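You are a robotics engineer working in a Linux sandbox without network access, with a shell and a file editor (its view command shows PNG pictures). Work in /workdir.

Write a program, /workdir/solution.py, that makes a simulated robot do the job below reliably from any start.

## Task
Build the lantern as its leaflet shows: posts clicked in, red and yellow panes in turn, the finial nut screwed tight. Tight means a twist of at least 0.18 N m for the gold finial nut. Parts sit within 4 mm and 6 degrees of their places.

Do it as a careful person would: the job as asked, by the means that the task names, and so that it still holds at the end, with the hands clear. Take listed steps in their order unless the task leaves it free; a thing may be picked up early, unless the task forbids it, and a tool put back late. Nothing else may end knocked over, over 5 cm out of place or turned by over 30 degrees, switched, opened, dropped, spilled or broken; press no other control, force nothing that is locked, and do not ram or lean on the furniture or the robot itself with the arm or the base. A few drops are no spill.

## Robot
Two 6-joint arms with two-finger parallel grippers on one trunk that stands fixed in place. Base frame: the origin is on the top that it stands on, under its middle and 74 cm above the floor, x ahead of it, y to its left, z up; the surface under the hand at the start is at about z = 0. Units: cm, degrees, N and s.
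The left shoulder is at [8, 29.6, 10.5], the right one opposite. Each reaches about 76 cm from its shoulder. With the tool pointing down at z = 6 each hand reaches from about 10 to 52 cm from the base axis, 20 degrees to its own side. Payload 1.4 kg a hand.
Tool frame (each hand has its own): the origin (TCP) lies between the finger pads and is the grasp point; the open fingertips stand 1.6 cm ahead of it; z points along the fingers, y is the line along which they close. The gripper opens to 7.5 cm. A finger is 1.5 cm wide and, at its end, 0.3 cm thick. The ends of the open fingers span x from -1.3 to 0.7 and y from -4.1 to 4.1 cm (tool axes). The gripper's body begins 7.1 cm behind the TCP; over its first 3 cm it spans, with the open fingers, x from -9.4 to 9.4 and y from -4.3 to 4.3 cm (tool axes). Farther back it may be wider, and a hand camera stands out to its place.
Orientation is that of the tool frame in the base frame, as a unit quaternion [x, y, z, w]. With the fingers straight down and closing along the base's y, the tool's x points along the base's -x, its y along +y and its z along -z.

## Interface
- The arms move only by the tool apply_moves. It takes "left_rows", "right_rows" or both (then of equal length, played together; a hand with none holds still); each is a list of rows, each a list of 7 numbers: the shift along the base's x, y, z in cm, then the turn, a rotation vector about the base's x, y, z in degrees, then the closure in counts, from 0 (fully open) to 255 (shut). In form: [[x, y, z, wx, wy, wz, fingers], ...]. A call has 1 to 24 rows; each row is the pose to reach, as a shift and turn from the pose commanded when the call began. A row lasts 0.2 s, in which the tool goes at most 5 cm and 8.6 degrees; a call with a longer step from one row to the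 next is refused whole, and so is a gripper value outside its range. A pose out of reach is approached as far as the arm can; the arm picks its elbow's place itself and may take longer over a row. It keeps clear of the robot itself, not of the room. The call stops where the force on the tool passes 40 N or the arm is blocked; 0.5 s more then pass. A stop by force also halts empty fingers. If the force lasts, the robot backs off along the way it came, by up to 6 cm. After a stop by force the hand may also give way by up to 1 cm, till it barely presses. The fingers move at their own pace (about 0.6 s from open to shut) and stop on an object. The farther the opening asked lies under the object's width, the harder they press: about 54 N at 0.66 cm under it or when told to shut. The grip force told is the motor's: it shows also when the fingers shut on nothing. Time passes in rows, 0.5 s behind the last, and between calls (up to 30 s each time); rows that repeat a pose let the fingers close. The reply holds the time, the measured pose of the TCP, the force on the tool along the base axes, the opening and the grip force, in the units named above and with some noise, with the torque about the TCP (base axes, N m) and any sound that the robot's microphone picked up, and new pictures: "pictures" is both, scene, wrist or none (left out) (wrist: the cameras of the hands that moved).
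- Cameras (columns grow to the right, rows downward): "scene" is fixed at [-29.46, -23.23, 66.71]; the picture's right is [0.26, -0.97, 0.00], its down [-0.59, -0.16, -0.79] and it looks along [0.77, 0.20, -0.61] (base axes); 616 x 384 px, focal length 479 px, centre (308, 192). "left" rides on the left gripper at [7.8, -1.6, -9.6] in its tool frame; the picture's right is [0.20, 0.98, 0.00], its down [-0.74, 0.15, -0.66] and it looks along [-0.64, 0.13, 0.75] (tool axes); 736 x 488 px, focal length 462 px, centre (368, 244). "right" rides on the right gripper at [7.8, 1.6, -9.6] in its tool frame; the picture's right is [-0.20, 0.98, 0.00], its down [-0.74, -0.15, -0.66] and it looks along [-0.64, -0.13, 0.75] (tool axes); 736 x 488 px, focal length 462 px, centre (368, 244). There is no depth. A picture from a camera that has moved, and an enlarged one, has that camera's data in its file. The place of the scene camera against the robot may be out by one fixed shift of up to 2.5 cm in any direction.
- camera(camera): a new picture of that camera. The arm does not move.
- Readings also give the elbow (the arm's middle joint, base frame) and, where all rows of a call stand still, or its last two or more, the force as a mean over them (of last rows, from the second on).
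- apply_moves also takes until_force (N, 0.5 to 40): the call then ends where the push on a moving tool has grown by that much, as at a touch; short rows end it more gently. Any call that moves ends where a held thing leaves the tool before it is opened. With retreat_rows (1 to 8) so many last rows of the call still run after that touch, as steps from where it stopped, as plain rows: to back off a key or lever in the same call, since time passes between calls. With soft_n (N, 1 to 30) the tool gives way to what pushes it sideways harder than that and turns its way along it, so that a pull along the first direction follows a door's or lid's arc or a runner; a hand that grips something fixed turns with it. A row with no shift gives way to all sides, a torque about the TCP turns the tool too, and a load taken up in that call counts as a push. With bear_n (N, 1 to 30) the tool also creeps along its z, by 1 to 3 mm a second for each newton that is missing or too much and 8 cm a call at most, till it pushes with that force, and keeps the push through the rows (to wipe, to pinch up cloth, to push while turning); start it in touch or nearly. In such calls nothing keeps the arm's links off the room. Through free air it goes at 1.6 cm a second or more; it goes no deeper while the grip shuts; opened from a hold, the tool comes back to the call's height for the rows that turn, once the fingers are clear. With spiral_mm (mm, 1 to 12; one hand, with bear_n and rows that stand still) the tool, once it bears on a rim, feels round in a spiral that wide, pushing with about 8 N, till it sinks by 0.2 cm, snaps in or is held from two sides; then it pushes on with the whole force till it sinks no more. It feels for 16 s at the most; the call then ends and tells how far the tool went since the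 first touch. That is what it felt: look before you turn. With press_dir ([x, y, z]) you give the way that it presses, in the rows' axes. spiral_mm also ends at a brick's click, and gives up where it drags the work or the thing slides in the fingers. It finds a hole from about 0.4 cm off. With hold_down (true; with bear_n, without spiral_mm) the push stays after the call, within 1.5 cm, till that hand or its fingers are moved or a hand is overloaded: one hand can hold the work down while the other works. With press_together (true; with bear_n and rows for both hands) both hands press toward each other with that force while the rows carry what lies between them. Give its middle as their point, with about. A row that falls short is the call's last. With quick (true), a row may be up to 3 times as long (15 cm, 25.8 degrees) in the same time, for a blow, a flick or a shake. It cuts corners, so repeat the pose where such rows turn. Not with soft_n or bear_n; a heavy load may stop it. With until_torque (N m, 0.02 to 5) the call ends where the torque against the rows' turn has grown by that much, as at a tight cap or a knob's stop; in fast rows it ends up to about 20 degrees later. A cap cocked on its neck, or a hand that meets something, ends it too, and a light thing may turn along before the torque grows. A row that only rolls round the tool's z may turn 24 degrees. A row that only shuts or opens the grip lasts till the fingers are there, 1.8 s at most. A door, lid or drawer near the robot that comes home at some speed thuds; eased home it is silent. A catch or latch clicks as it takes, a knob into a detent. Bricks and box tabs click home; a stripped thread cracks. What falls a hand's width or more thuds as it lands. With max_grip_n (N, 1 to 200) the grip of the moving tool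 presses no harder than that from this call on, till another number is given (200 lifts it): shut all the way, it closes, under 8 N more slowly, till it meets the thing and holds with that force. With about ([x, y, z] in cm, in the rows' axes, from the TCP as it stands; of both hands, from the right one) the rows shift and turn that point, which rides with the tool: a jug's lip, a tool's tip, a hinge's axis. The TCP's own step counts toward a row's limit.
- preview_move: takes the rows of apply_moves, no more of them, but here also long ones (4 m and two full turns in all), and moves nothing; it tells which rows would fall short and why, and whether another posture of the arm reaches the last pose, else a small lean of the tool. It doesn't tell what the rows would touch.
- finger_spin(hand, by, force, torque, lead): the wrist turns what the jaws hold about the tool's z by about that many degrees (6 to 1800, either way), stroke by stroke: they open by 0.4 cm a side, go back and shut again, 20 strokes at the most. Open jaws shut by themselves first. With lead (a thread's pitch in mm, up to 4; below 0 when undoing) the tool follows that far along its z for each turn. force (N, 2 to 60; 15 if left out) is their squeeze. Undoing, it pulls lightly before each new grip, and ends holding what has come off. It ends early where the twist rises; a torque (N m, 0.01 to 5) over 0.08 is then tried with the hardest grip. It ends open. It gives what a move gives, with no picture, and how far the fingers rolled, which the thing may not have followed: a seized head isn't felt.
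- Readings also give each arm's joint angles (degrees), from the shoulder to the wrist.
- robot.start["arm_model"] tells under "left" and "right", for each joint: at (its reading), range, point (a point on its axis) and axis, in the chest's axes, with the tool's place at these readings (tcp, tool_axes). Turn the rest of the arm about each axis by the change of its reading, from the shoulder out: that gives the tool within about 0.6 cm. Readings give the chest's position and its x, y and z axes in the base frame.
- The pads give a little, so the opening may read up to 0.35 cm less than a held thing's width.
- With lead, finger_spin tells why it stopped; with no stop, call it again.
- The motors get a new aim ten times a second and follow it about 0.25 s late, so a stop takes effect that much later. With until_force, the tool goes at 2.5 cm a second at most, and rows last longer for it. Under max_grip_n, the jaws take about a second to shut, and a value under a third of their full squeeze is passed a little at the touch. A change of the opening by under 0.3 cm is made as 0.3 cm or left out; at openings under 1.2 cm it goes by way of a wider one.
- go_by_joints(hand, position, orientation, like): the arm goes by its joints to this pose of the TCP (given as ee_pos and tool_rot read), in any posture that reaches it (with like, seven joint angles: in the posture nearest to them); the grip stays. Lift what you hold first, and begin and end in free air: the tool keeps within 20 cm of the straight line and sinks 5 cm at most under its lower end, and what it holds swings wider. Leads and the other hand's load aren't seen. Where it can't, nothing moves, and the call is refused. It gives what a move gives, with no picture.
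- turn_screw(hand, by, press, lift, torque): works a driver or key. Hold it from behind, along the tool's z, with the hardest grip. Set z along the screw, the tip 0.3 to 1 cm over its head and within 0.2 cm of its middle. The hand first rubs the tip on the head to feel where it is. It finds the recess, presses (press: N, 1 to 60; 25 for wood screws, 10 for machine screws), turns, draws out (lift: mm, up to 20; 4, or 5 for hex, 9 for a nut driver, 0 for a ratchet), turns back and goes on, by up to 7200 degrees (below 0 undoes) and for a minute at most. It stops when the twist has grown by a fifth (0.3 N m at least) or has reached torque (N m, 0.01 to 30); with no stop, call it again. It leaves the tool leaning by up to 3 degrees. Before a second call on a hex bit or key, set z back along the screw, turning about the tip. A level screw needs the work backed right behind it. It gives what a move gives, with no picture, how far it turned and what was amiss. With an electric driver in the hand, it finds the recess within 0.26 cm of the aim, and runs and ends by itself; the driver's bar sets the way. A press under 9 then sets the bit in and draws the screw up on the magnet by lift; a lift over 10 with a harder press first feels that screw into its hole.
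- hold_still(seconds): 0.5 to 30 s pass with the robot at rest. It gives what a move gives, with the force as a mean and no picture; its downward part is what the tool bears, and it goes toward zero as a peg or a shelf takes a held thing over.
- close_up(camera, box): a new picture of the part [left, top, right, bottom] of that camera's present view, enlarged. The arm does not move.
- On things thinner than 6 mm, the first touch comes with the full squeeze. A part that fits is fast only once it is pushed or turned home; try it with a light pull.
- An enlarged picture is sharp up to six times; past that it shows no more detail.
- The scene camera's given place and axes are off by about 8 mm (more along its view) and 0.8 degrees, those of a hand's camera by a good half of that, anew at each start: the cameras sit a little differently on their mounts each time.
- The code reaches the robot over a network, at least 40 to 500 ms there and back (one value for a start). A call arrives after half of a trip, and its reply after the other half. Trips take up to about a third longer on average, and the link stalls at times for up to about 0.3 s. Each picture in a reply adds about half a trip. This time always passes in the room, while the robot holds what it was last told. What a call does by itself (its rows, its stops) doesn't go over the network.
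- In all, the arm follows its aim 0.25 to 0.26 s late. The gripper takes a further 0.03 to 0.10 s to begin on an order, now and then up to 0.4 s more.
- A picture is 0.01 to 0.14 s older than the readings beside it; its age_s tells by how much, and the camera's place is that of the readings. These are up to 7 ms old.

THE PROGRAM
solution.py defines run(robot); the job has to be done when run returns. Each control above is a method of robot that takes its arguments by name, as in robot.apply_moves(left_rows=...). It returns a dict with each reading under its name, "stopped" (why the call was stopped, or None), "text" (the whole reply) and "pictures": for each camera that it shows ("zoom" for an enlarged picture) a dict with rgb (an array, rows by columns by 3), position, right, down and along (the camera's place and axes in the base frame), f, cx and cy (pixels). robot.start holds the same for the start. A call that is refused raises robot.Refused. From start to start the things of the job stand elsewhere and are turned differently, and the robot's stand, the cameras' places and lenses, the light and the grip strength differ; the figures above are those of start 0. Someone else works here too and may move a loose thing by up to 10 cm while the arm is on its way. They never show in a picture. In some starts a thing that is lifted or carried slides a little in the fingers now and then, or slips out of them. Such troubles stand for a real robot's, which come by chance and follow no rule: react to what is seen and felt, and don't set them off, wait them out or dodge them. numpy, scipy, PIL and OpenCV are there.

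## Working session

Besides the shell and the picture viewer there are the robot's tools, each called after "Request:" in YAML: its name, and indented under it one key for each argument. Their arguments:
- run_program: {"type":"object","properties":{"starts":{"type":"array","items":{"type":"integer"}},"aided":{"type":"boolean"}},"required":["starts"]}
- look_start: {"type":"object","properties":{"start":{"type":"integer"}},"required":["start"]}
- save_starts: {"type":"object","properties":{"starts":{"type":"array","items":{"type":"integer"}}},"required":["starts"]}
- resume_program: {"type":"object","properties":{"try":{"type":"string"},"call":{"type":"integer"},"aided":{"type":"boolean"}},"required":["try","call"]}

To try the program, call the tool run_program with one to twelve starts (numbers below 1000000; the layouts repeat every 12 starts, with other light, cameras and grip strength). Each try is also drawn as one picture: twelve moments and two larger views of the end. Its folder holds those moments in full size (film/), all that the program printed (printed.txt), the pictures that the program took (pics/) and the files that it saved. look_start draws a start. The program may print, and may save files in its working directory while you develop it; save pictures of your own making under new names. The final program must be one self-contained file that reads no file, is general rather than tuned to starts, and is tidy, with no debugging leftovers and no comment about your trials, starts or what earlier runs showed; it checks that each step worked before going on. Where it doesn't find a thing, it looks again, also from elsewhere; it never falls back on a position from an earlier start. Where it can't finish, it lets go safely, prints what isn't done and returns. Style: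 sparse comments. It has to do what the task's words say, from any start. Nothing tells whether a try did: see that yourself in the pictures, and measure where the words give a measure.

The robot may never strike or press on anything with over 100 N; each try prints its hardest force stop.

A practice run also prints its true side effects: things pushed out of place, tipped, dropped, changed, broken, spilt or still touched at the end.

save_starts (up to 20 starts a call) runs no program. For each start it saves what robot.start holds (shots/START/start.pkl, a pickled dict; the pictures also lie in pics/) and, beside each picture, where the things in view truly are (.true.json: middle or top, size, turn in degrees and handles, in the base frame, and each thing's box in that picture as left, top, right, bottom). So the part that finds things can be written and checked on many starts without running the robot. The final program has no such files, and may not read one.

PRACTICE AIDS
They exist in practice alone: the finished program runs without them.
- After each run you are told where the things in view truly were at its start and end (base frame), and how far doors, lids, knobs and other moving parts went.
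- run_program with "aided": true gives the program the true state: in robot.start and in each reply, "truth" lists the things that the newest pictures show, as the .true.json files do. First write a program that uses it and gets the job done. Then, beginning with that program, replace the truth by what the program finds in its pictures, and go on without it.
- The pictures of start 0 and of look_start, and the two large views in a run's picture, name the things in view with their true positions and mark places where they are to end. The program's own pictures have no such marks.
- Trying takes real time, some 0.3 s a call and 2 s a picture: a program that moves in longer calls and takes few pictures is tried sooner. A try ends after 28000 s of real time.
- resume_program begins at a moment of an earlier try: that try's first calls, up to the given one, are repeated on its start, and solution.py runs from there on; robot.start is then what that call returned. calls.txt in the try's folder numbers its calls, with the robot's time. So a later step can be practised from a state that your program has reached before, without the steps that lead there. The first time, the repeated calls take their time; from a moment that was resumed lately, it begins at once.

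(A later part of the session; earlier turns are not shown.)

```bash
cd /workdir && cat src/a_kin.py src/b_shapes.py
```

```text
from collections import namedtuple

import numpy as np
import cv2
from scipy.optimize import least_squares
from scipy.sparse.csgraph import dijkstra
from scipy.spatial import ConvexHull
from scipy.spatial.transform import Rotation

HANDS = ("left", "right")
UP = np.array([0., 0., 1.])
DOWN = np.diag([-1., 1., -1.])
rad, deg, norm = np.radians, np.degrees, np.linalg.norm


class Trouble(Exception):
    """A step did not work."""


# ---------------------------------------------------------------- geometry

def turn(axis, a):
    a = np.asarray(a, float)
    R = np.zeros(a.shape + (3, 3))
    i, j = (axis + 1) % 3, (axis + 2) % 3
    R[..., axis, axis] = 1
    R[..., i, i] = R[..., j, j] = np.cos(a)
    R[..., j, i] = np.sin(a)
    R[..., i, j] = -np.sin(a)
    return R


def rx(d):
    return turn(0, rad(d))


def ry(d):
    return turn(1, rad(d))


def rz(d):
    return turn(2, rad(d))


def pose(p=(0, 0, 0), R=np.eye(3)):
    p = np.asarray(p, float)
    T = np.zeros(np.broadcast_shapes(p.shape[:-1], R.shape[:-2]) + (4, 4))
    T[..., :3, :3], T[..., :3, 3], T[..., 3, 3] = R, p, 1
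    return T


def inv(T):
    Rt = np.swapaxes(T[..., :3, :3], -1, -2)
    return pose(-(Rt @ T[..., :3, 3:])[..., 0], Rt)


def apply(T, P):
    return np.asarray(P, float) @ np.swapaxes(T[..., :3, :3], -1, -2) + (T[..., None, :3, 3] if T.ndim > 2 else T[:3, 3])


def expm(w):
    return Rotation.from_rotvec(w).as_matrix()


def logm(R):
    return Rotation.from_matrix(R).as_rotvec()


def unit(v):
    v = np.asarray(v, float)
    return v / np.maximum(norm(v, axis=-1, keepdims=True), 1e-9)


def shifted(T, d):
    return pose(T[..., :3, 3] + np.asarray(d, float), T[..., :3, :3])


def swing(a, b):
    """The smallest rotation that takes direction a to direction b."""
    c = np.cross(a, b)
    return expm(unit(c) * np.arctan2(norm(c), np.dot(a, b)))


def angle(a, b):
    return deg(np.arctan2(norm(np.cross(a, b)), np.dot(a, b)))


def heading(v):
    return deg(np.arctan2(v[..., 1], v[..., 0]))


def apart(A, B):
    return norm(A[:3, 3] - B[:3, 3]), deg(norm(logm(A[:3, :3].T @ B[:3, :3])))


def line(A, B, n):
    s = np.arange(1, n + 1)[:, None] / n
    return pose(A[:3, 3] + s * (B[:3, 3] - A[:3, 3]), expm(s * logm(B[:3, :3] @ A[:3, :3].T)) @ A[:3, :3])


def pointing(head, lean):
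    """Tool axes with level jaws, the fingers leaning from straight down toward the heading."""
    return rz(head) @ ry(-np.asarray(lean, float)) @ DOWN


# -------------------------------------------------------------- kinematics

SHOULDER, UPPER, FORE, BEND, WRIST = 2.0, 26.41, 25.22, rad(13.74), 7.41
WRIST_IN_TOOL = np.array([-4.406, 0, -16.62])
LEVEL = np.array([[0., 0, 1], [0, 1, 0], [-1, 0, 0]])
LOW = rad([-145, -88, 2, -88, -88, -118])
HIGH = rad([145, 118, 175, 88, 88, 118])


def forward(root, q):
    """Tool pose, and the places of shoulder, elbow, pitch joint and wrist."""
    q = np.moveaxis(q, -1, 0)
    fore = q[1] + q[2] - np.pi / 2
    pitch = fore + q[3]
    one = np.ones_like(pitch)
    r = np.cumsum([SHOULDER * one, UPPER * np.sin(q[1]), FORE * np.cos(fore - BEND), WRIST * np.cos(pitch)], 0)
    z = np.cumsum([0 * one, UPPER * np.cos(q[1]), -FORE * np.sin(fore - BEND), -WRIST * np.sin(pitch)], 0)
    joints = np.stack([r * np.cos(q[0]), r * np.sin(q[0]), z], -1) + root
    R = turn(2, q[0]) @ turn(1, pitch) @ turn(2, q[4]) @ turn(0, q[5]) @ LEVEL
    return pose(joints[3] - R @ WRIST_IN_TOOL, R), joints


def inverse(root, T, zero=0):
    """Joint angles, and the room left to the nearest limit in degrees (below 0: out of reach)."""
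    R = T[..., :3, :3]
    W = T[..., :3, 3] + R @ WRIST_IN_TOOL - root
    yaw = np.arctan2(W[..., 1], W[..., 0])
    M = turn(2, -yaw) @ R @ LEVEL.T
    pitch = np.arctan2(-M[..., 2, 0], M[..., 0, 0])
    pitch = np.where(pitch < -np.pi / 2, pitch + 2 * np.pi, pitch)
    reach = np.hypot(W[..., 0], W[..., 1])
    r, z = reach - SHOULDER - WRIST * np.cos(pitch), W[..., 2] + WRIST * np.sin(pitch)
    d = np.hypot(r, z)
    knee = np.arccos(np.clip((d * d - UPPER ** 2 - FORE ** 2) / (2 * UPPER * FORE), -1, 1))
    lift = np.arctan2(r, z) - np.arctan2(FORE * np.sin(knee), UPPER + FORE * np.cos(knee))
    elbow = knee + BEND
    q = np.stack([yaw, lift, elbow, pitch - lift - elbow + np.pi / 2, np.arcsin(np.clip(M[..., 1, 0], -1, 1)),
                  np.arctan2(-M[..., 1, 2], M[..., 1, 1])], -1) - zero
    room = deg(np.minimum(q - LOW, HIGH - q).min(-1))
    return q, np.minimum(room, np.minimum(5 * (UPPER + FORE - 0.3 - d), 3 * (reach - 6)))


# ------------------------------------------------------------------ shapes

# Brightness, redness and yellowness of each material against the table's (see tone).
TONES = {
    "table": (0, 0, 0), "wood": (-0.4, 0.28, -0.11), "post": (-0.66, 0.37, -0.05), "hole": (-1.05, 0.42, -0.11), "white": (0.17, -0.12, -0.15),
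    "red": (-0.33, 0.9, -0.1), "yellow": (-0.24, 0.14, 0.67), "gold": (-0.27, 0.16, 0.6), "cream": (0.2, -0.09, -0.05),
    "tan": (0.03, -0.04, -0.005), "grey": (0.03, -0.075, -0.09), "hand": (-0.57, -0.08, -0.13), "unknown": (0, 0, 0)}
MATERIAL = {name: i for i, name in enumerate(TONES)}
TONE = np.array(list(TONES.values()))
DECK, CIRCLE, APOTHEM, ROOF_SEAT, NUT_SEAT, ROD_TOP = 2.6, 7.23, 6.26, 9.9, 13.5, 14.3


class Piece:
    """A convex piece of a thing. Marks lie on a surface; quiet pieces only hide others."""

    def __init__(self, points, material, mark=False, quiet=False):
        self.points = P = np.asarray(points, float)
        self.material, self.mark, self.quiet = MATERIAL[material], mark, quiet or material == "unknown"
        hull = ConvexHull(P)
        self.planes = np.unique(np.round(hull.equations, 4), axis=0)
        face = np.repeat(np.arange(len(hull.simplices)), 3)
        other = hull.neighbors.ravel()
        n1, n2 = hull.equations[face, :3], hull.equations[other, :3]
        keep = (face < other) & ((n1 * n2).sum(1) < 0.99995)
        self.ends = hull.simplices[:, [[1, 2], [0, 2], [0, 1]]].reshape(-1, 2)[keep]
        self.n1, self.n2 = n1[keep], n2[keep]
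        self.centre = (P.min(0) + P.max(0)) / 2
        self.radius = norm(P - self.centre, axis=1).max()


def lathe(profile, n=24, at=(0, 0)):
    a = np.arange(n) * 2 * np.pi / n
    return np.array([(at[0] + r * np.cos(t), at[1] + r * np.sin(t), z) for z, r in profile for t in a])


def block(x, y, z0, z1, at=(0, 0)):
    return np.array([(at[0] + i * x / 2, at[1] + j * y / 2, z) for i in (-1, 1) for j in (-1, 1) for z in (z0, z1)])


def rounded(x, y, r, z0, z1):
    corner = lathe([(z0, r), (z1, r)], 8)
    return np.concatenate([corner + (i * (x / 2 - r), j * (y / 2 - r), 0) for i in (-1, 1) for j in (-1, 1)])


SHAPE = {
    "base": [Piece(lathe([(0.1, 9.4), (0.76, 9.4), (0.82, 9.34)], 6), "wood"),
             Piece(lathe([(0.3, 8.95), (DECK - 0.06, 8.95), (DECK, 8.89)], 6), "wood"),
             Piece(lathe([(DECK, 0.38), (ROD_TOP - 0.15, 0.38), (ROD_TOP, 0.26)], 16), "gold")]
    + [Piece(lathe([(DECK - 0.02, 0.56), (DECK - 0.01, 0.56)], 16, (CIRCLE, 0)) @ rz(a).T, "hole", mark=True)
       for a in range(0, 360, 60)]
    + [Piece(block(0.51, 5.28, DECK - 0.02, DECK - 0.01, (APOTHEM, 0)) @ rz(a).T, "hole", mark=True)
       for a in range(30, 360, 60)],
    "roof": [Piece(lathe([(0, 9.41), (1.1, 9.41)], 6), "wood"),
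             Piece(lathe([(1.1, 9.41), (1.4, 3)], 6), "red"),
             Piece(lathe([(1.3, 5.5), (2.7, 1.9)], 6), "red", quiet=True),
             Piece(lathe([(2.1, 1.9), (3.58, 1.9)]), "red", quiet=True),
             Piece(lathe([(3.58, 1.9), (3.6, 1.9)]), "gold"),
             Piece(lathe([(3.6, 0.5), (3.61, 0.5)], 16), "hole", mark=True)],
    "post": [Piece(lathe(profile, 16), "post") for profile in (
        [(0, 0.3), (0.15, 0.44), (1.2, 0.44)], [(1.2, 0.675), (2.4, 0.675), (2.6, 0.565)],
        [(2.6, 0.565), (2.8, 0.675), (3.05, 0.675), (3.3, 0.605)], [(3.3, 0.605), (6.9, 0.605)],
        [(6.9, 0.605), (7.15, 0.675), (7.4, 0.675), (7.6, 0.565)], [(7.6, 0.565), (7.8, 0.675), (8.9, 0.675), (9, 0.575)])],
    "red": [Piece(block(5.06, 0.39, 0, 9.1), "red")],
    "yellow": [Piece(block(5.06, 0.39, 0, 9.1), "yellow")],
    "ring": [Piece(lathe([(0, 2.1), (1.4, 2.1)]), "grey"), Piece(lathe([(1.4, 2), (4.38, 2)]), "tan"),
             Piece(lathe([(4.38, 2), (4.4, 2)]), "cream"), Piece(lathe([(4.4, 0.5), (4.41, 0.5)], 16), "gold", mark=True)],
    "nut": [Piece(lathe([(0, 1.37), (1.44, 1.37)]), "gold"),
            Piece(lathe([(1.44, 0.58), (1.86, 0.97), (2.42, 1.19), (3, 1.07), (3.7, 0.32)]), "gold")],
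    "post rack": [Piece(rounded(12, 19, 0.4, 0.17, 2), "white")],
    "pane rack": [Piece(rounded(16, 19, 0.4, 0.17, 2), "white")],
    "finger": [Piece([(0.75, -0.08, 1.39), (0.75, 0.17, 1.39), (-0.51, -0.09, 1.38), (-0.51, 0.25, 1.38),
                      (0.79, 0.05, -1.31), (0.79, 0.63, -1.31), (-1.7, 0.4, -1.31)], "hand"),
               Piece([(-0.51, -0.09, 1.38), (0.79, 0.05, -1.31), (0.79, 0.63, -1.31), (-4.39, 0.12, -2.87), (-4.8, 1, -2.87),
                      (0.79, 2.2, -5.09), (0.23, 2.52, -6.77), (0.2, 0.4, -6.77), (-6.2, 0.5, -6.77), (-6.2, 1.8, -6.77)], "hand")],
    "palm": [Piece(points, "unknown") for points in (
        block(10.4, 9, -9.4, -6.7, (-4.3, 0)), block(11, 13, -7.4, -6.4, (-4.4, 0)), block(4, 4, -6.7, -4.9, (-7.8, 0)),
        lathe([(-24, 3.6), (-9, 3.2)], 8, (-4.4, 0)), block(7, 1.2, -12.6, -11.3, (2, 0)))],
    "lens": [Piece(block(3.6, 3.6, -3.4, 0), "unknown")]}
```

```bash
cd /workdir && cat src/c_vision.py
```

```text
# ------------------------------------------------------------------ vision

def spread(cm, degrees):
    """Information matrix of a pose with these standard deviations."""
    return np.diag(1 / np.r_[np.ones(3) * cm, rad(np.ones(3) * degrees)] ** 2)


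class Node:
    """A frame with an estimated pose T in its parent, and perhaps a shape."""

    def __init__(self, kind, T, parent=None):
        self.kind, self.T, self.parent = kind, np.array(T, float), parent
        self.pieces = SHAPE.get(kind, [])

    def world(self):
        return self.T if self.parent is None else self.parent.world() @ self.T

    def chain(self):
        return [self] + (self.parent.chain() if self.parent else [])

    def attach(self, parent):
        T = self.world()
        self.parent, self.T = parent, T if parent is None else inv(parent.world()) @ T

    @property
    def place(self):
        return self.world()[:3, 3]

    @property
    def axis(self):
        return self.world()[:3, 2]


def tone(rgb):
    """Brightness, redness and yellowness on a log scale, where a colour cast is only an offset."""
    v = np.log(np.asarray(rgb, np.float32) + 12)
    return np.stack([0.6 * v.mean(-1), v[..., 0] - v[..., 1], 0.7 * (v[..., 1] - v[..., 2])], -1)


def camera_pose(picture):
    axes = np.array([picture["right"], picture["down"], picture["along"]], float).T
    return pose(picture["position"], Rotation.from_matrix(axes).as_matrix())


class View:
    """A picture and the node of the camera that took it."""

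    def __init__(self, picture, camera):
        self.camera, self.f = camera, picture["f"]
        self.centre = np.array([picture["cx"], picture["cy"]]) - 0.5
        self.rgb = cv2.GaussianBlur(np.asarray(picture["rgb"], np.float32), (0, 0), 0.7)
        self.size = np.array(self.rgb.shape[1::-1])
        self.tone, self.open = tone(self.rgb), np.ones(self.rgb.shape[:2], np.float32)

    def project(self, X):
        C = apply(inv(self.camera.world()), X)
        return self.centre + self.f * C[..., :2] / np.maximum(C[..., 2:], 0.1), C

    def rays(self, uv):
        d = np.concatenate([(uv - self.centre) / self.f, np.ones(np.shape(uv)[:-1] + (1,))], -1)
        return unit(d @ self.camera.world()[:3, :3].T)

    def inside(self, uv, margin=3):
        return ((uv > margin) & (uv < self.size - 1 - margin)).all(-1)

    def shows(self, uv, C):
        return self.inside(uv) & (C[..., 2] > 3) & (sample(self.open, uv) > 0.5)


def sample(image, uv):
    uv = np.asarray(uv, np.float32)
    if not uv.size:
        return np.zeros(uv.shape[:-1] + image.shape[2:], np.float32)
    flat = np.clip(uv.reshape(len(uv), -1, 2), -9, 9999)
    return cv2.remap(image, flat, None, cv2.INTER_LINEAR, borderMode=cv2.BORDER_REPLICATE).reshape(uv.shape[:-1] + image.shape[2:])


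def cast(eye, rays, things):
    """For each ray the distance, material and index of the first thing it meets."""
    far = np.where(rays[:, 2] < -0.01, -eye[2] / np.minimum(rays[:, 2], -0.01) + 1.5, 1e3)
    material, who = np.full(len(rays), MATERIAL["table"]), np.full(len(rays), -1)
    for k, thing in enumerate(things):
        T = thing.world()
        o, d = (eye - T[:3, 3]) @ T[:3, :3], rays @ T[:3, :3]
        for piece in thing.pieces:
            to = piece.centre - o
            along = d @ to
            near = np.flatnonzero((to @ to - along ** 2 < piece.radius ** 2) & (along > -piece.radius))
            if not len(near):
                continue
            slope = d[near] @ piece.planes[:, :3].T
            t = -(piece.planes[:, :3] @ o + piece.planes[:, 3]) / np.where(np.abs(slope) < 1e-9, 1e-9, slope)
            enter, leave = np.where(slope < 0, t, -1e9).max(1), np.where(slope >= 0, t, 1e9).min(1)
            met = (enter < leave) & (enter > 0.5)
            enter = enter - 0.5 * piece.mark
            met &= enter < far[near]
            i = near[met]
            far[i], material[i], who[i] = enter[met], piece.material, k
    return far, material, who


class Outline:
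    """Points along the visible outlines of some things in a view, with the contrast expected at each."""

    def __init__(self, view, targets, things, gap=5.0):
        self.view, self.targets = view, targets
        eye = view.camera.place
        rows = []
        for k, thing in enumerate(targets):
            T = thing.world()
            o = (eye - T[:3, 3]) @ T[:3, :3]
            for piece in thing.pieces:
                if piece.quiet:
                    continue
                A, B = piece.points[piece.ends[:, 0]], piece.points[piece.ends[:, 1]]
                rim = np.flatnonzero(((o - A) * piece.n1).sum(1) * ((o - A) * piece.n2).sum(1) < 0)
                A, B = A[rim], B[rim]
                sight = (A + B) / 2 - o
                out = np.cross(B - A, sight)
                length = norm(out, axis=1) / (sight ** 2).sum(1) * view.f
                out = unit(out) * np.sign((out * (piece.n1 + piece.n2)[rim]).sum(1))[:, None]
                count = np.where(length < 1.5, 0, np.clip(np.round(length / gap), 1, 150)).astype(int)
                e = np.repeat(np.arange(len(rim)), count)
                s = (np.arange(len(e)) - np.repeat(np.cumsum(count) - count, count) + 0.5) / count[e]
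                rows.append(np.c_[A[e] + s[:, None] * (B - A)[e], out[e] @ T[:3, :3].T, np.full(len(e), k),
                                  np.full(len(e), piece.material), np.minimum(length[e] / count[e] / gap, 1)])
        rows = np.concatenate(rows)
        self.local, self.who = rows[:, :3], rows[:, 6].astype(int)
        uv, C = view.project(self.points())
        n = unit((rows[:, 3:6] @ view.camera.world()[:3, :3])[:, :2])
        ok = np.flatnonzero(view.shows(uv, C))
        depth, own = norm(C[ok], axis=1), rows[ok, 7].astype(int)
        step = max(1.5, view.f / 600)
        far, material, _ = cast(eye, view.rays(np.concatenate([uv[ok] + s * step * n[ok] for s in (-0.7, 1, 2.5)])), things)
        far, material = far.reshape(3, -1), material.reshape(3, -1)
        contrast = TONE[own] - TONE[material[1]]
        seen = (material[0] == own) & (far[0] > depth - 6) & (far[1] > depth - 0.6) & (material[2] == material[1])
        seen &= (material[1] != MATERIAL["unknown"]) & (norm(contrast, axis=1) > 0.08)
        ok = ok[seen]
        self.local, self.who, self.normal, self.weight = self.local[ok], self.who[ok], n[ok], rows[ok, 8]
        self.contrast = contrast[seen]
        self.uv, self.depth = uv[ok], C[ok, 2]

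    def points(self):
        T = np.array([t.world() for t in self.targets])[self.who]
        return np.einsum("nij,nj->ni", T[:, :3, :3], self.local) + T[:, :3, 3]

    def strength(self, step):
        """How well a step in tone, from outside to inside, matches the expected one: 0 to 1."""
        size = norm(self.contrast, axis=1)[:, None]
        along = np.einsum("nkc,nc->nk", step, self.contrast) / size
        return np.clip(along / (0.45 * size), 0, 1) * np.clip(along / (norm(step, axis=2) + 1e-6), 0, 1) ** 2, along

    def search(self, reach, keep=3):
        """Offsets along the normal of the best few edges near each point, and their strengths."""
        s = np.arange(-reach - 5, reach + 6)
        tangent = self.normal[:, ::-1] * (1, -1)
        at = self.uv[:, None] + s[:, None] * self.normal[:, None]
        rgb = sum(sample(self.view.rgb, at + t * tangent[:, None]) for t in (-1.2, 0, 1.2)) / 3
        shade = tone(rgb)
        value, along = self.strength(shade[:, :-4] - shade[:, 4:])
        peak = np.zeros_like(value)
        peak[:, 1:-1] = (along[:, 1:-1] >= along[:, :-2]) & (along[:, 1:-1] > along[:, 2:])
        value = (value + 0.02 * np.clip(along, 0, 2)) * peak * self.view.inside(at[:, 2:-2], 1)
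        value[:, :3] = value[:, -3:] = 0
        best = np.argsort(-value, 1)[:, :keep]
        value = np.take_along_axis(value, best, 1)
        row = np.arange(len(best))[:, None, None]
        window = rgb[row, np.clip(best[..., None] + 2 + np.arange(-3, 4), 0, len(s) - 1)]
        jump = window[:, :, :2].mean(2) - window[:, :, -2:].mean(2)
        rise = np.einsum("nkwc,nkc->nkw", window[:, :, :-1] - window[:, :, 1:], jump)
        rise = np.clip(rise - 0.3 * rise.max(2, keepdims=True), 0, None) + 1e-6
        return s[best + 2] + rise @ (np.arange(6) - 2.5) / rise.sum(2), np.where(value > 0.15, value, 0)

    def best_shift(self, reach, pick=None):
        """The shift of the picture, up to reach pixels, that fits the outline best."""
        k = max(1, int(reach / 14))
        small = cv2.GaussianBlur(self.view.tone, (0, 0), 0.9 * k)
        s = np.arange(-reach, reach + 1, 1.5 * k)
        shifts = np.stack(np.meshgrid(s, s), -1).reshape(-1, 2)
        at, n = self.uv[:, None] + shifts, 1.8 * k * self.normal[:, None]
        value = self.strength(sample(small, at - n) - sample(small, at + n))[0]
        score = self.weight @ np.where(self.view.inside(at), value, 0.25) / self.weight.sum()
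        i = np.argmax(score - 0.06 * (shifts ** 2).sum(1) / reach ** 2)
        return shifts[i], score[i]


def twist_of(T):
    return np.r_[T[:3, 3], logm(T[:3, :3])]


class Fit:
    """Moves the free nodes till the outlines of the targets lie on the edges in the pictures.

    looks: (view, targets) pairs. free: for each node its expected pose and the information on it.
    """

    def __init__(self, looks, free, things):
        self.looks, self.free, self.things = looks, free, things
        self.nodes = list(free)

    def outlines(self, gap):
        found = [Outline(view, targets, self.things, gap) for view, targets in self.looks if targets]
        return [o for o in found if len(o.uv)]

    def slopes(self, o, normal):
        """Pixel positions, and how their offsets along the normal change with each free node."""
        X = o.points()
        uv, C = o.view.project(X)
        g = np.c_[normal, -(normal * C[:, :2]).sum(1) / C[:, 2]] * (o.view.f / C[:, 2:]) @ o.view.camera.world()[:3, :3].T
        J = np.zeros((len(X), len(self.nodes), 6))
        cameras = o.view.camera.chain()
        for i, node in enumerate(self.nodes):
            sign = np.array([node in t.chain() for t in o.targets], float)[o.who] - (node in cameras)
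            if sign.any():
                T = node.world()
                J[:, i] = sign[:, None] * np.c_[g @ T[:3, :3], np.cross(X - T[:3, 3], g) @ T[:3, :3]]
        return uv, J.reshape(len(X), -1)

    def step(self, terms):
        n = 6 * len(self.nodes)
        H, b = np.zeros((n, n)), np.zeros(n)
        for i, node in enumerate(self.nodes):
            T0, info = self.free[node]
            s = slice(6 * i, 6 * i + 6)
            D = inv(T0) @ node.T
            A = np.eye(6)
            A[:3, :3] = D[:3, :3]
            A[3:, 3:] = expm(logm(D[:3, :3]) / 2)
            H[s, s], b[s] = A.T @ info @ A, -A.T @ info @ twist_of(D)
        for J, miss, w in terms:
            H += J.T @ (J * w[:, None])
            b += J.T @ (w * miss)
        self.cov = np.linalg.inv(H)
        for node, d in zip(self.nodes, (self.cov @ b).reshape(-1, 6)):
            node.T = node.T @ pose(d[:3], expm(d[3:]))

    def share(self, o):
        """Weights such that a long outline does not count as endless evidence."""
        total = np.bincount(o.who, o.weight, len(o.targets))
        most = np.array([120 if t.kind == "base" else 40 for t in o.targets])
        return o.weight * np.minimum(1, most / np.maximum(total, 1))[o.who]

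    def rough(self, cm):
        """Slides each view's outlines as a whole onto the picture."""
        jobs = [(o, o.uv + o.best_shift(np.clip(cm * o.view.f / np.median(o.depth), 8, 200))[0])
                for o in self.outlines(10.0)]
        for _ in range(3):
            terms = []
            for o, goal in jobs:
                for axis in np.eye(2):
                    uv, J = self.slopes(o, np.tile(axis, (len(goal), 1)))
                    terms.append((J, (goal - uv) @ axis, self.share(o) / (o.view.f / 15) ** 2))
            self.step(terms)
        return self

    def refine(self, cms=(0.8, 0.5, 0.25, 0.15)):
        for cm in cms:
            jobs = []
            for o in self.outlines(7.0 if cm > 0.3 else 5.0):
                scale = o.view.f / o.depth
                reach = int(np.clip(cm * np.median(scale), 4, 60))
                offset, value = o.search(reach)
                jobs.append((o, offset + (o.uv * o.normal).sum(1)[:, None], value, reach, np.hypot(0.5, 0.02 * scale)))
            for shrink in (0.6, 0.4, 0.3, 0.2):
                terms = []
                for o, goal, value, reach, noise in jobs:
                    uv, J = self.slopes(o, o.normal)
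                    miss = goal - (uv * o.normal).sum(1)[:, None]
                    width = np.maximum(shrink * reach, 1.5 * noise)[:, None]
                    like = value / (1 + (miss / width) ** 2) ** 2
                    k = np.argmax(like, 1)[:, None]
                    miss, like = np.take_along_axis(miss, k, 1)[:, 0], np.take_along_axis(like, k, 1)[:, 0]
                    terms.append((J, miss, self.share(o) * like * (1.5 / width[:, 0]) ** 2))
                self.step(terms)
        self.found = {}
        for o, goal, value, reach, noise in jobs:
            miss = goal - (o.view.project(o.points())[0] * o.normal).sum(1)[:, None]
            hit = ((np.abs(miss) < 2.5 * noise[:, None]) & (value > 0.25)).any(1)
            weight = o.weight * np.minimum(norm(o.contrast, axis=1) / 0.3, 1)
            for k, thing in enumerate(o.targets):
                self.found[o.view, thing] = np.array([weight[(o.who == k) & hit].sum(), weight[o.who == k].sum()])
        self.jobs = jobs
        return self

    def support(self, things=None, view=None):
        """The share of the outline that lies on edges, and the outline's length in points."""
        hit, total = sum((n for (v, t), n in self.found.items()
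                          if (things is None or t in things) and view in (None, v)), np.zeros(2))
        return hit / max(total, 1e-6), total

    def doubt(self, node):
        i = 6 * self.nodes.index(node)
        return self.cov[i:i + 6, i:i + 6]
```

```bash
cd /workdir && cat src/d_arm.py
```

```text
# ------------------------------------------------------------ keeping clear

# Upright bodies of each thing: half sizes in x and y, bottom, top, corner radius.
BULK = {
    "base": [(9.2, 9.2, 0, DECK, 9.2), (0.4, 0.4, 0, 14.3, 0.4)],
    "roof": [(9.2, 9.2, 0, 1.5, 9.2), (5.5, 5.5, 0, 2.1, 5.5), (3, 3, 0, 2.9, 3), (1.8, 1.8, 0, 3.7, 1.8)],
    "post": [(0.68, 0.68, 0, 9, 0.68)], "red": [(2.55, 0.2, 0, 9.1, 0)], "yellow": [(2.55, 0.2, 0, 9.1, 0)],
    "ring": [(2.07, 2.07, 0, 4.4, 2.07)], "nut": [(1.4, 1.4, 0, 3.7, 1.4)],
    "post rack": [(6, 9.5, 0, 2, 0)], "pane rack": [(8, 9.5, 0, 2, 0)],
    "trunk": [(5.3, 5.3, 0, 11, 5.3), (3, 3, 0, 150, 3)], "shoulder": [(5, 5, 0, 15, 5), (5.5, 10, 0, 1, 0)]}
PANE_BALLS = [(x, 0, z, 0.35) for x in np.linspace(-2.25, 2.25, 6) for z in np.linspace(0.35, 8.7, 8)]
CARGO = {kind: np.array(balls, float) for kind, balls in {
    "post": [(0, 0, z, 0.7) for z in np.linspace(0.7, 8.3, 9)], "red": PANE_BALLS, "yellow": PANE_BALLS,
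    "ring": [(*p, 1) for p in lathe([(1, 1.2), (3.4, 1.2)], 6)], "nut": [(0, 0, 1, 1.5), (0, 0, 2.5, 1.2)],
    "roof": [(*p, 0.8) for p in np.r_[lathe([(0.7, 8.4)], 30), lathe([(0.7, 5.5), (0.7, 2.5)], 12)]]}.items()}
FINGER_BALLS = np.array([
    (x, t / 2, z, max(t / 2, 0.25)) for z, back, front, t, n in [
        (1.35, -0.6, 0.3, 0.35, 3), (0.8, -1.1, 0.45, 0.45, 3), (0.2, -1.7, 0.45, 0.55, 4), (-0.5, -2.4, 0.35, 0.7, 4),
        (-1.3, -3.1, 0.2, 0.9, 4), (-2.2, -4, 0, 1.2, 4), (-3.2, -5, -0.2, 1.5, 4), (-4.3, -6.3, -0.4, 1.9, 4),
        (-5.6, -8.8, -0.6, 2.2, 5)] for x in np.linspace(back, front, n)])
HAND_BALLS = np.array([(x, y, -7.9, 1.7) for x in (-8, -5.6, -3.2, -0.8) for y in (-5, -2.6, 0, 2.6, 5)]
                      + [(-4.4, 0, z, 3.5) for z in (-11, -14, -17, -20)] + [(x, 0, -12, 1.5) for x in (1, 3.5, 6)])
LEVER = np.array([45, 42, 35, 22, 18, 12])


def gap_to(thing, P):
    """Distance of points from a thing's bodies."""
    X = np.abs(apply(inv(thing.world()), P.reshape(-1, 3)) + (0, 0, 100)) - (0, 0, 100)
    best = np.full(len(X), 99.)
    for hx, hy, z0, z1, r in BULK[thing.kind]:
        a, b = X[:, 0] - hx + r, X[:, 1] - hy + r
        side = np.hypot(np.maximum(a, 0), np.maximum(b, 0)) + np.minimum(np.maximum(a, b), 0) - r
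        end = np.maximum(z0 - X[:, 2], X[:, 2] - z1)
        best = np.minimum(best, np.hypot(np.maximum(side, 0), np.maximum(end, 0)) + np.minimum(np.maximum(side, end), 0))
    return best.reshape(P.shape[:-1])


def extent(things):
    """Corners of boxes round the things."""
    return np.concatenate([apply(t.world(), block(2 * hx, 2 * hy, z0, z1)) for t in things for hx, hy, z0, z1, _ in BULK[t.kind]])


def fence_round(points):
    return ConvexHull(np.asarray(points)[:, :2]).equations


class Room:
    """What is known to stand about, and the fences within which nothing else does."""

    def __init__(self, robot):
        self.arms = [Arm(robot, name, self) for name in HANDS]
        self.left, self.right = self.arms
        self.things, self.lost, self.seats = [], [], []
        self.fixed = [Node("trunk", np.eye(4))] + [Node("shoulder", pose(arm.root * (1, 1, 0))) for arm in self.arms]
        self.home = []
        for arm in self.arms:
            P, r = arm.balls(arm.q[None])
            self.home.append(np.concatenate([P[0] + r[:, None] * d for d in lathe([(0, 1)], 8)]))
        self.home = np.concatenate(self.home)
        self.kit, self.floor = np.zeros((0, 3)), 14.3
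        self.widen([])

    def widen(self, things):
        """Takes the ground under these things into the fences."""
        for thing in things:
            hx, hy, _, _, r = BULK[thing.kind][0]
            rim = lathe([(0, r + 2.5)], 12) if r else rounded(2 * hx + 5, 2 * hy + 5, 2.5, 0, 1)
            self.kit = np.r_[self.kit, apply(thing.world(), rim)]
        low = self.home[self.home[:, 2] < 20]
        self.low_fence = fence_round(np.r_[self.kit, low[low[:, 0] > 25], block(20, 52, 0, 1, (2, 0))])
        self.high_fence = fence_round(np.r_[self.kit, self.home, block(30, 78, 0, 1), block(1, 50, 0, 1, (58, 0))])

    def of(self, *kinds):
        return [t for t in self.things if t.kind in kinds]

    def family(self, thing):
        return [t for t in self.things if thing in t.chain()]

    def lose(self, part):
        """Notes that a part is not where it was thought to be."""
        part.attach(None)
        self.things.remove(part)
        self.lost.append(part)
        for seat in self.seats:
            if seat.part is part:
                seat.part = None

    def other(self, arm):
        return self.right if arm is self.left else self.left

    def in_sight(self):
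        return self.things + [n for arm in self.arms for n in (arm.hand, arm.camera, *arm.fingers)]


# -------------------------------------------------------------------- arms

class Arm:
    """One arm. Its readings differ from the truth: `hand` is the best estimate of the true tool pose."""

    def __init__(self, robot, name, room):
        self.robot, self.name, self.room = robot, name, room
        self.root = np.add(robot.start["arm_model"][name]["point"][0], robot.start["chest position"])
        self.root[2] = robot.start["chest position"][2]
        self.hand = Node("palm", np.eye(4))
        self.fingers = [Node("finger", np.eye(4), self.hand) for _ in range(2)]
        self.zero, self.tool, self.error = np.zeros(6), np.eye(4), np.eye(4)
        self.held, self.closure, self.lens = None, 0, np.array([robot.start["pictures"][name][k] for k in ("cx", "cy", "f")])
        self.read(robot.start)
        self.command = self.reading.copy()
        self.mount = inv(self.reading) @ camera_pose(robot.start["pictures"][name])
        self.camera = Node("lens", self.mount, self.hand)
        self.random, self.clicked = np.random.default_rng(1), False

    def read(self, reply):
        get = lambda key: np.array(reply[f"{self.name}_{key}"], float)
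        self.reading = pose(get("ee_pos"), Rotation.from_quat(get("tool_rot")).as_matrix())
        self.width, self.force, self.torque = float(get("width")), get("contact_force"), get("ft_torque")
        self.put(inverse(self.root, self.reading)[0])
        for finger, s in zip(self.fingers, (1, -1)):
            finger.T = pose((0, s * self.width / 2, 0), np.diag([1., s, 1]))

    def put(self, q):
        self.q, self.hand.T = q, self.true(q)[0]

    def true(self, q):
        T, joints = forward(self.root, q + self.zero)
        return T @ self.tool @ self.error, joints

    def trust(self):
        """Keeps what a fit found about the hand's pose."""
        self.error = self.error @ inv(self.true(self.q)[0]) @ self.hand.T

    def solve(self, T):
        return inverse(self.root, T @ inv(self.tool @ self.error), self.zero)

    def to_read(self, T):
        """What the readings will show when the tool is truly at T."""
        return forward(self.root, self.solve(T)[0])[0]

    def balls(self, q, width=None, cargo=True):
        """Balls that fill the arm and what it carries; the arm's own big ones come first."""
        T, joints = self.true(q)
        width = self.width if width is None else width
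        F = FINGER_BALLS + (0, width / 2, 0, 0)
        local = [[(*self.mount[:3, 3] - 1.2 * self.mount[:3, 2], 2.6)], HAND_BALLS, F, F * (1, -1, 1, 1)]
        if cargo and self.held:
            local.append(np.c_[apply(self.held.T, CARGO[self.held.kind][:, :3]), CARGO[self.held.kind][:, 3]])
        local = np.concatenate(local)
        shoulder, elbow, pitch, wrist = joints
        limbs = [a + s * (b - a) for a, b, ss in ((shoulder, elbow, (0.5, 0.75, 1)), (elbow, pitch, (0.2, 0.4, 0.6, 0.8, 1)),
                                                  (pitch, wrist, (0.5, 1))) for s in ss]
        limbs.append(wrist + 6.5 * unit(np.cross(wrist - pitch, np.cross(UP, shoulder - self.root))))
        P = np.concatenate([np.stack(limbs, -2), apply(T, local[:, :3])], -2)
        return P, np.r_[np.full(len(limbs), 4.), local[:, 3]]

    def clearance(self, q, width=None, cargo=True, skip=(), alone=False):
        """For each posture the room around the arm in cm, less a share that grows away from the fingertips."""
        P, r = self.balls(q, width, cargo)
        room, big = self.room, r > 1.45
        grown = r + 0.8 * big
        gap = P[..., 2] - room.floor
        for thing in room.things + room.fixed:
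            if thing not in skip and self.hand not in thing.chain():
                E = extent([thing])
                near = (np.abs(P - (E.max(0) + E.min(0)) / 2) < np.ptp(E, axis=0) / 2 + grown[:, None] + 4).all(-1)
                gap[near] = np.minimum(gap[near], gap_to(thing, P[near]))
        low, high = (-(P[..., :2] @ f[:, :2].T + f[:, 2]).max(-1) for f in (room.low_fence, room.high_fence))
        fence = np.minimum(high, np.maximum(low + np.maximum(P[..., 2] - 8, 0) / 3, P[..., 2] - 21)) + 2
        fence[:, :3] = 99
        gap = (np.minimum(gap, fence) - grown).min(-1)
        if not alone:
            other = room.other(self)
            Q, s = other.balls(other.q[None])
            mine, theirs = (np.flatnonzero((k > 1.75) | (np.arange(len(k)) % 4 == 0)) for k in (r, s))
            between = norm(P[:, mine, None] - Q[0, theirs], axis=-1) - r[mine, None] - s[theirs]
            gap = np.minimum(gap, between.min((1, 2)) - 2.5)
        return gap

    def route(self, goal):
        """Postures from here to the goal, clear of everything and high where they can be."""
        ends = np.array([self.q, goal])
        tight = np.minimum(self.clearance(ends) - 0.25, 1.5)

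        def free(a, b):
            q = a + np.linspace(0, 1, int(norm((b - a) * LEVER) / 1.3) + 2)[:, None] * (b - a)
            need = np.minimum(1.5, (tight + 0.12 * norm((q[:, None] - ends) * LEVER, axis=2)).min(1))
            return all((self.clearance(q[k::3]) > need[k::3]).all() for k in range(min(3, len(q))))

        if norm((goal - self.q) * LEVER) < 12 and free(*ends):
            return ends
        for scatter in (0.25, 0.45, 0.7):
            s = np.clip(self.random.uniform(-0.3, 1.3, (400, 1)), 0, 1)
            q = self.q + s * (goal - self.q) + self.random.normal(0, scatter, (400, 6)) * self.random.uniform(0.3, 1, (400, 1))
            q = q[((q > LOW + 0.1) & (q < HIGH - 0.1)).all(1) & (np.abs(q[:, 4]) < 1.3) & (q[:, 2] > 0.6)]
            q = np.r_[ends, q[self.clearance(q) > 2]]
            low = np.clip(16.5 - self.lowest(q), 0, 12) / 3
            cost = (norm((q[:, None] - q) * LEVER, axis=2) + 3) * (1 + np.maximum(low[:, None], low))
            checked = set()
            for _ in range(60):
                before = dijkstra(cost, indices=1, return_predecessors=True)[1]
                if before[0] < 0:
                    break
                path = [0]
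                while path[-1] != 1:
                    path.append(before[path[-1]])
                for a, b in zip(path, path[1:]):
                    if (a, b) not in checked and not free(q[a], q[b]):
                        cost[a, b] = cost[b, a] = 0
                        break
                    checked.add((a, b))
                else:
                    return q[path]
        raise Trouble(f"no clear way for the {self.name} arm")

    def play(self, poses, **options):
        """Runs the commanded poses as rows; tells whether all of them ran."""
        for i in range(0, len(poses), 24):
            part = poses[i:i + 24]
            rows = [[*(T[:3, 3] - self.command[:3, 3]).tolist(), *deg(logm(T[:3, :3] @ self.command[:3, :3].T)).tolist(),
                     self.closure] for T in part]
            self.reply = self.robot.apply_moves(**{self.name + "_rows": rows}, **options)
            for arm in self.room.arms:
                arm.read(self.reply)
            self.clicked |= any(word in self.reply["text"] for word in ("snap", "click"))
            cut = bool(self.reply["stopped"]) or "out of reach" in self.reply["text"]
            cm, degrees = apart(self.reading, part[-1])
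            lost = cut or cm > 2.5 or degrees > 8 or "now the measured" in self.reply["text"]
            self.command = self.reading.copy() if lost else part[-1].copy()
            if self.held and self.closure == 255 and self.width < 0.15:
                part, self.held = self.held, None
                self.room.lose(part)
                raise Trouble(f"the {part.kind} slipped out of the fingers")
            if cut:
                on_cut(self)  #D
                return False
        return True

    def travel(self, T, midway=None, path=None):
        """Through free air to the true pose T. midway is called before the hand comes down among the things."""
        if apart(self.hand.T, T)[0] > 12:
            self.error = np.eye(4)
        goal, room = self.solve(T)
        if room < 0:
            raise Trouble(f"out of the {self.name} arm's reach")
        path, q = self.route(goal) if path is None else path, []
        path[0], path[-1] = inverse(self.root, self.command)[0], goal
        for a, b in zip(path, path[1:]):
            fine = forward(self.root, a + np.linspace(0, 1, 41)[:, None] * (b - a))[0]
            steps = np.array([apart(A, B) for A, B in zip(fine, fine[1:])]).max(0) * 40
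            n = int(max(steps / (3.6, 7.5))) + 1
            q += list(a + np.arange(1, n + 1)[:, None] / n * (b - a))
        k = max(np.flatnonzero(self.lowest(np.array(q)) > 11.5), default=-1) + 1
        poses = forward(self.root, np.array(q))[0]
        for leg, then in ((poses[:k], midway), (poses[k:], None)) if midway and 0 < k < len(q) else ((poses, None),):
            if not self.play(leg):
                raise Trouble(f"the {self.name} arm was stopped on its way")
            if then:
                then()

    def travel_to_one(self, poses, midway=None):
        """To the first of these poses that there is a way to."""
        for _ in range(4):
            if not len(poses):
                break
            try:
                path = self.route(self.solve(poses[0])[0])
            except Trouble:
                poses = poses[norm(poses[:, :3, 3] - poses[0, :3, 3], axis=1) > 8]
            else:
                return self.travel(poses[0], midway, path)
        raise Trouble(f"no place for the {self.name} hand to look from")

    def parking(self):
        return pose((27, 0.93 * self.root[1], 27), pointing(0, 32))

    def rise(self):
        """Straight up from the start pose, and into parking."""
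        self.slide(pose(self.hand.place * (1, 1, 0) + (0, 0, 18.5), pointing(0, 16)))
        self.park()

    def park(self):
        if apart(self.hand.T, self.parking())[0] > 3:
            self.travel(self.parking())
        if not self.held and self.closure < 255:
            self.jaws(0)

    def slide(self, T, step=1.5, **options):
        """Straight to the true pose T."""
        goal = self.to_read(T)
        cm, degrees = apart(self.command, goal)
        return self.play(line(self.command, goal, int(max(cm / step, degrees / 6)) + 1), **options)

    def nudge(self, d, step=1.5, **options):
        """Shifts the commanded pose."""
        return self.play(line(self.command, shifted(self.command, d), int(norm(d) / step) + 1), **options)

    def settle(self, T, within=0.08, tries=3):
        """To the true pose T, making up for the joints' give."""
        for _ in range(tries):
            goal = self.to_read(T)
            miss, twist = goal[:3, 3] - self.reading[:3, 3], logm(goal[:3, :3] @ self.reading[:3, :3].T)
            if norm(miss) < within and deg(norm(twist)) < 1:
                break
            aim = pose(self.command[:3, 3] + miss, expm(twist) @ self.command[:3, :3])
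            self.play(line(self.command, aim, int(max(norm(miss), deg(norm(twist)) / 4)) + 1))

    def jaws(self, width, **options):
        self.closure = int(round(255 * np.clip(1 - width / 7.5, 0, 1)))
        self.play([self.command], **options)

    def look(self, around=None):
        """A picture from the hand's camera, enlarged round some points if they are given."""
        if around is not None:
            C = apply(inv(self.camera.world()), around)
            uv = self.lens[:2] + self.lens[2] * C[:, :2] / np.maximum(C[:, 2:], 1)
            size = 2 * self.lens[:2]
            half = size / 2 * np.clip(((np.ptp(uv, axis=0) + 30) / size).max(), 0.2, 1)
            middle = np.clip((uv.min(0) + uv.max(0)) / 2, half, size - half)
            if half[0] < 0.4 * size[0]:
                box = np.r_[np.ceil(middle - half), np.floor(middle + half)].astype(int).tolist()
                return View(self.robot.close_up(camera=self.name, box=box)["pictures"]["zoom"], self.camera)
        return View(self.robot.camera(camera=self.name)["pictures"][self.name], self.camera)

    def sees(self, T, points):
        """For each pose of the hand, which points are in its picture and not behind its shut fingers."""
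        C = apply(inv(T @ self.camera.T), points)
        u, v = np.moveaxis(self.lens[:2] + self.lens[2] * C[..., :2] / np.maximum(C[..., 2:], 1), -1, 0)
        return (C[..., 2] > 3) & (u > 30) & (u < 700) & (v > 30) & (v < np.minimum(150 + np.abs(u - 380), 450))

    def lowest(self, q):
        P, r = self.balls(q)
        return (P[..., 2] - r).min(1)

    def viewpoints(self, point, distances=(24, 34), pixel=(368, 120), sway=(90, 20), n=3000):
        """Reachable, clear poses from which the point shows near this pixel."""
        rnd = self.random
        R = (pointing(heading(point - self.root) + rnd.uniform(-100, 100, n), rnd.uniform(-30, 60, n))
             @ turn(0, rnd.normal(0, 0.25, n)))
        uv = (np.array(pixel) + rnd.uniform(-1, 1, (n, 2)) * sway - self.lens[:2]) / self.lens[2]
        sight = apply(self.camera.T, unit(np.c_[uv, np.ones(n)]) * rnd.uniform(*distances, (n, 1)))
        T = pose(point - np.einsum("nij,nj->ni", R, sight), R)
        q, room = self.solve(T)
        ok = (room > 6) & (np.abs(q[:, 4]) < 1.2)
        T, q = T[ok], q[ok]
        ok = self.clearance(q) > 2 if len(q) else []
        return T[ok], q[ok]
```

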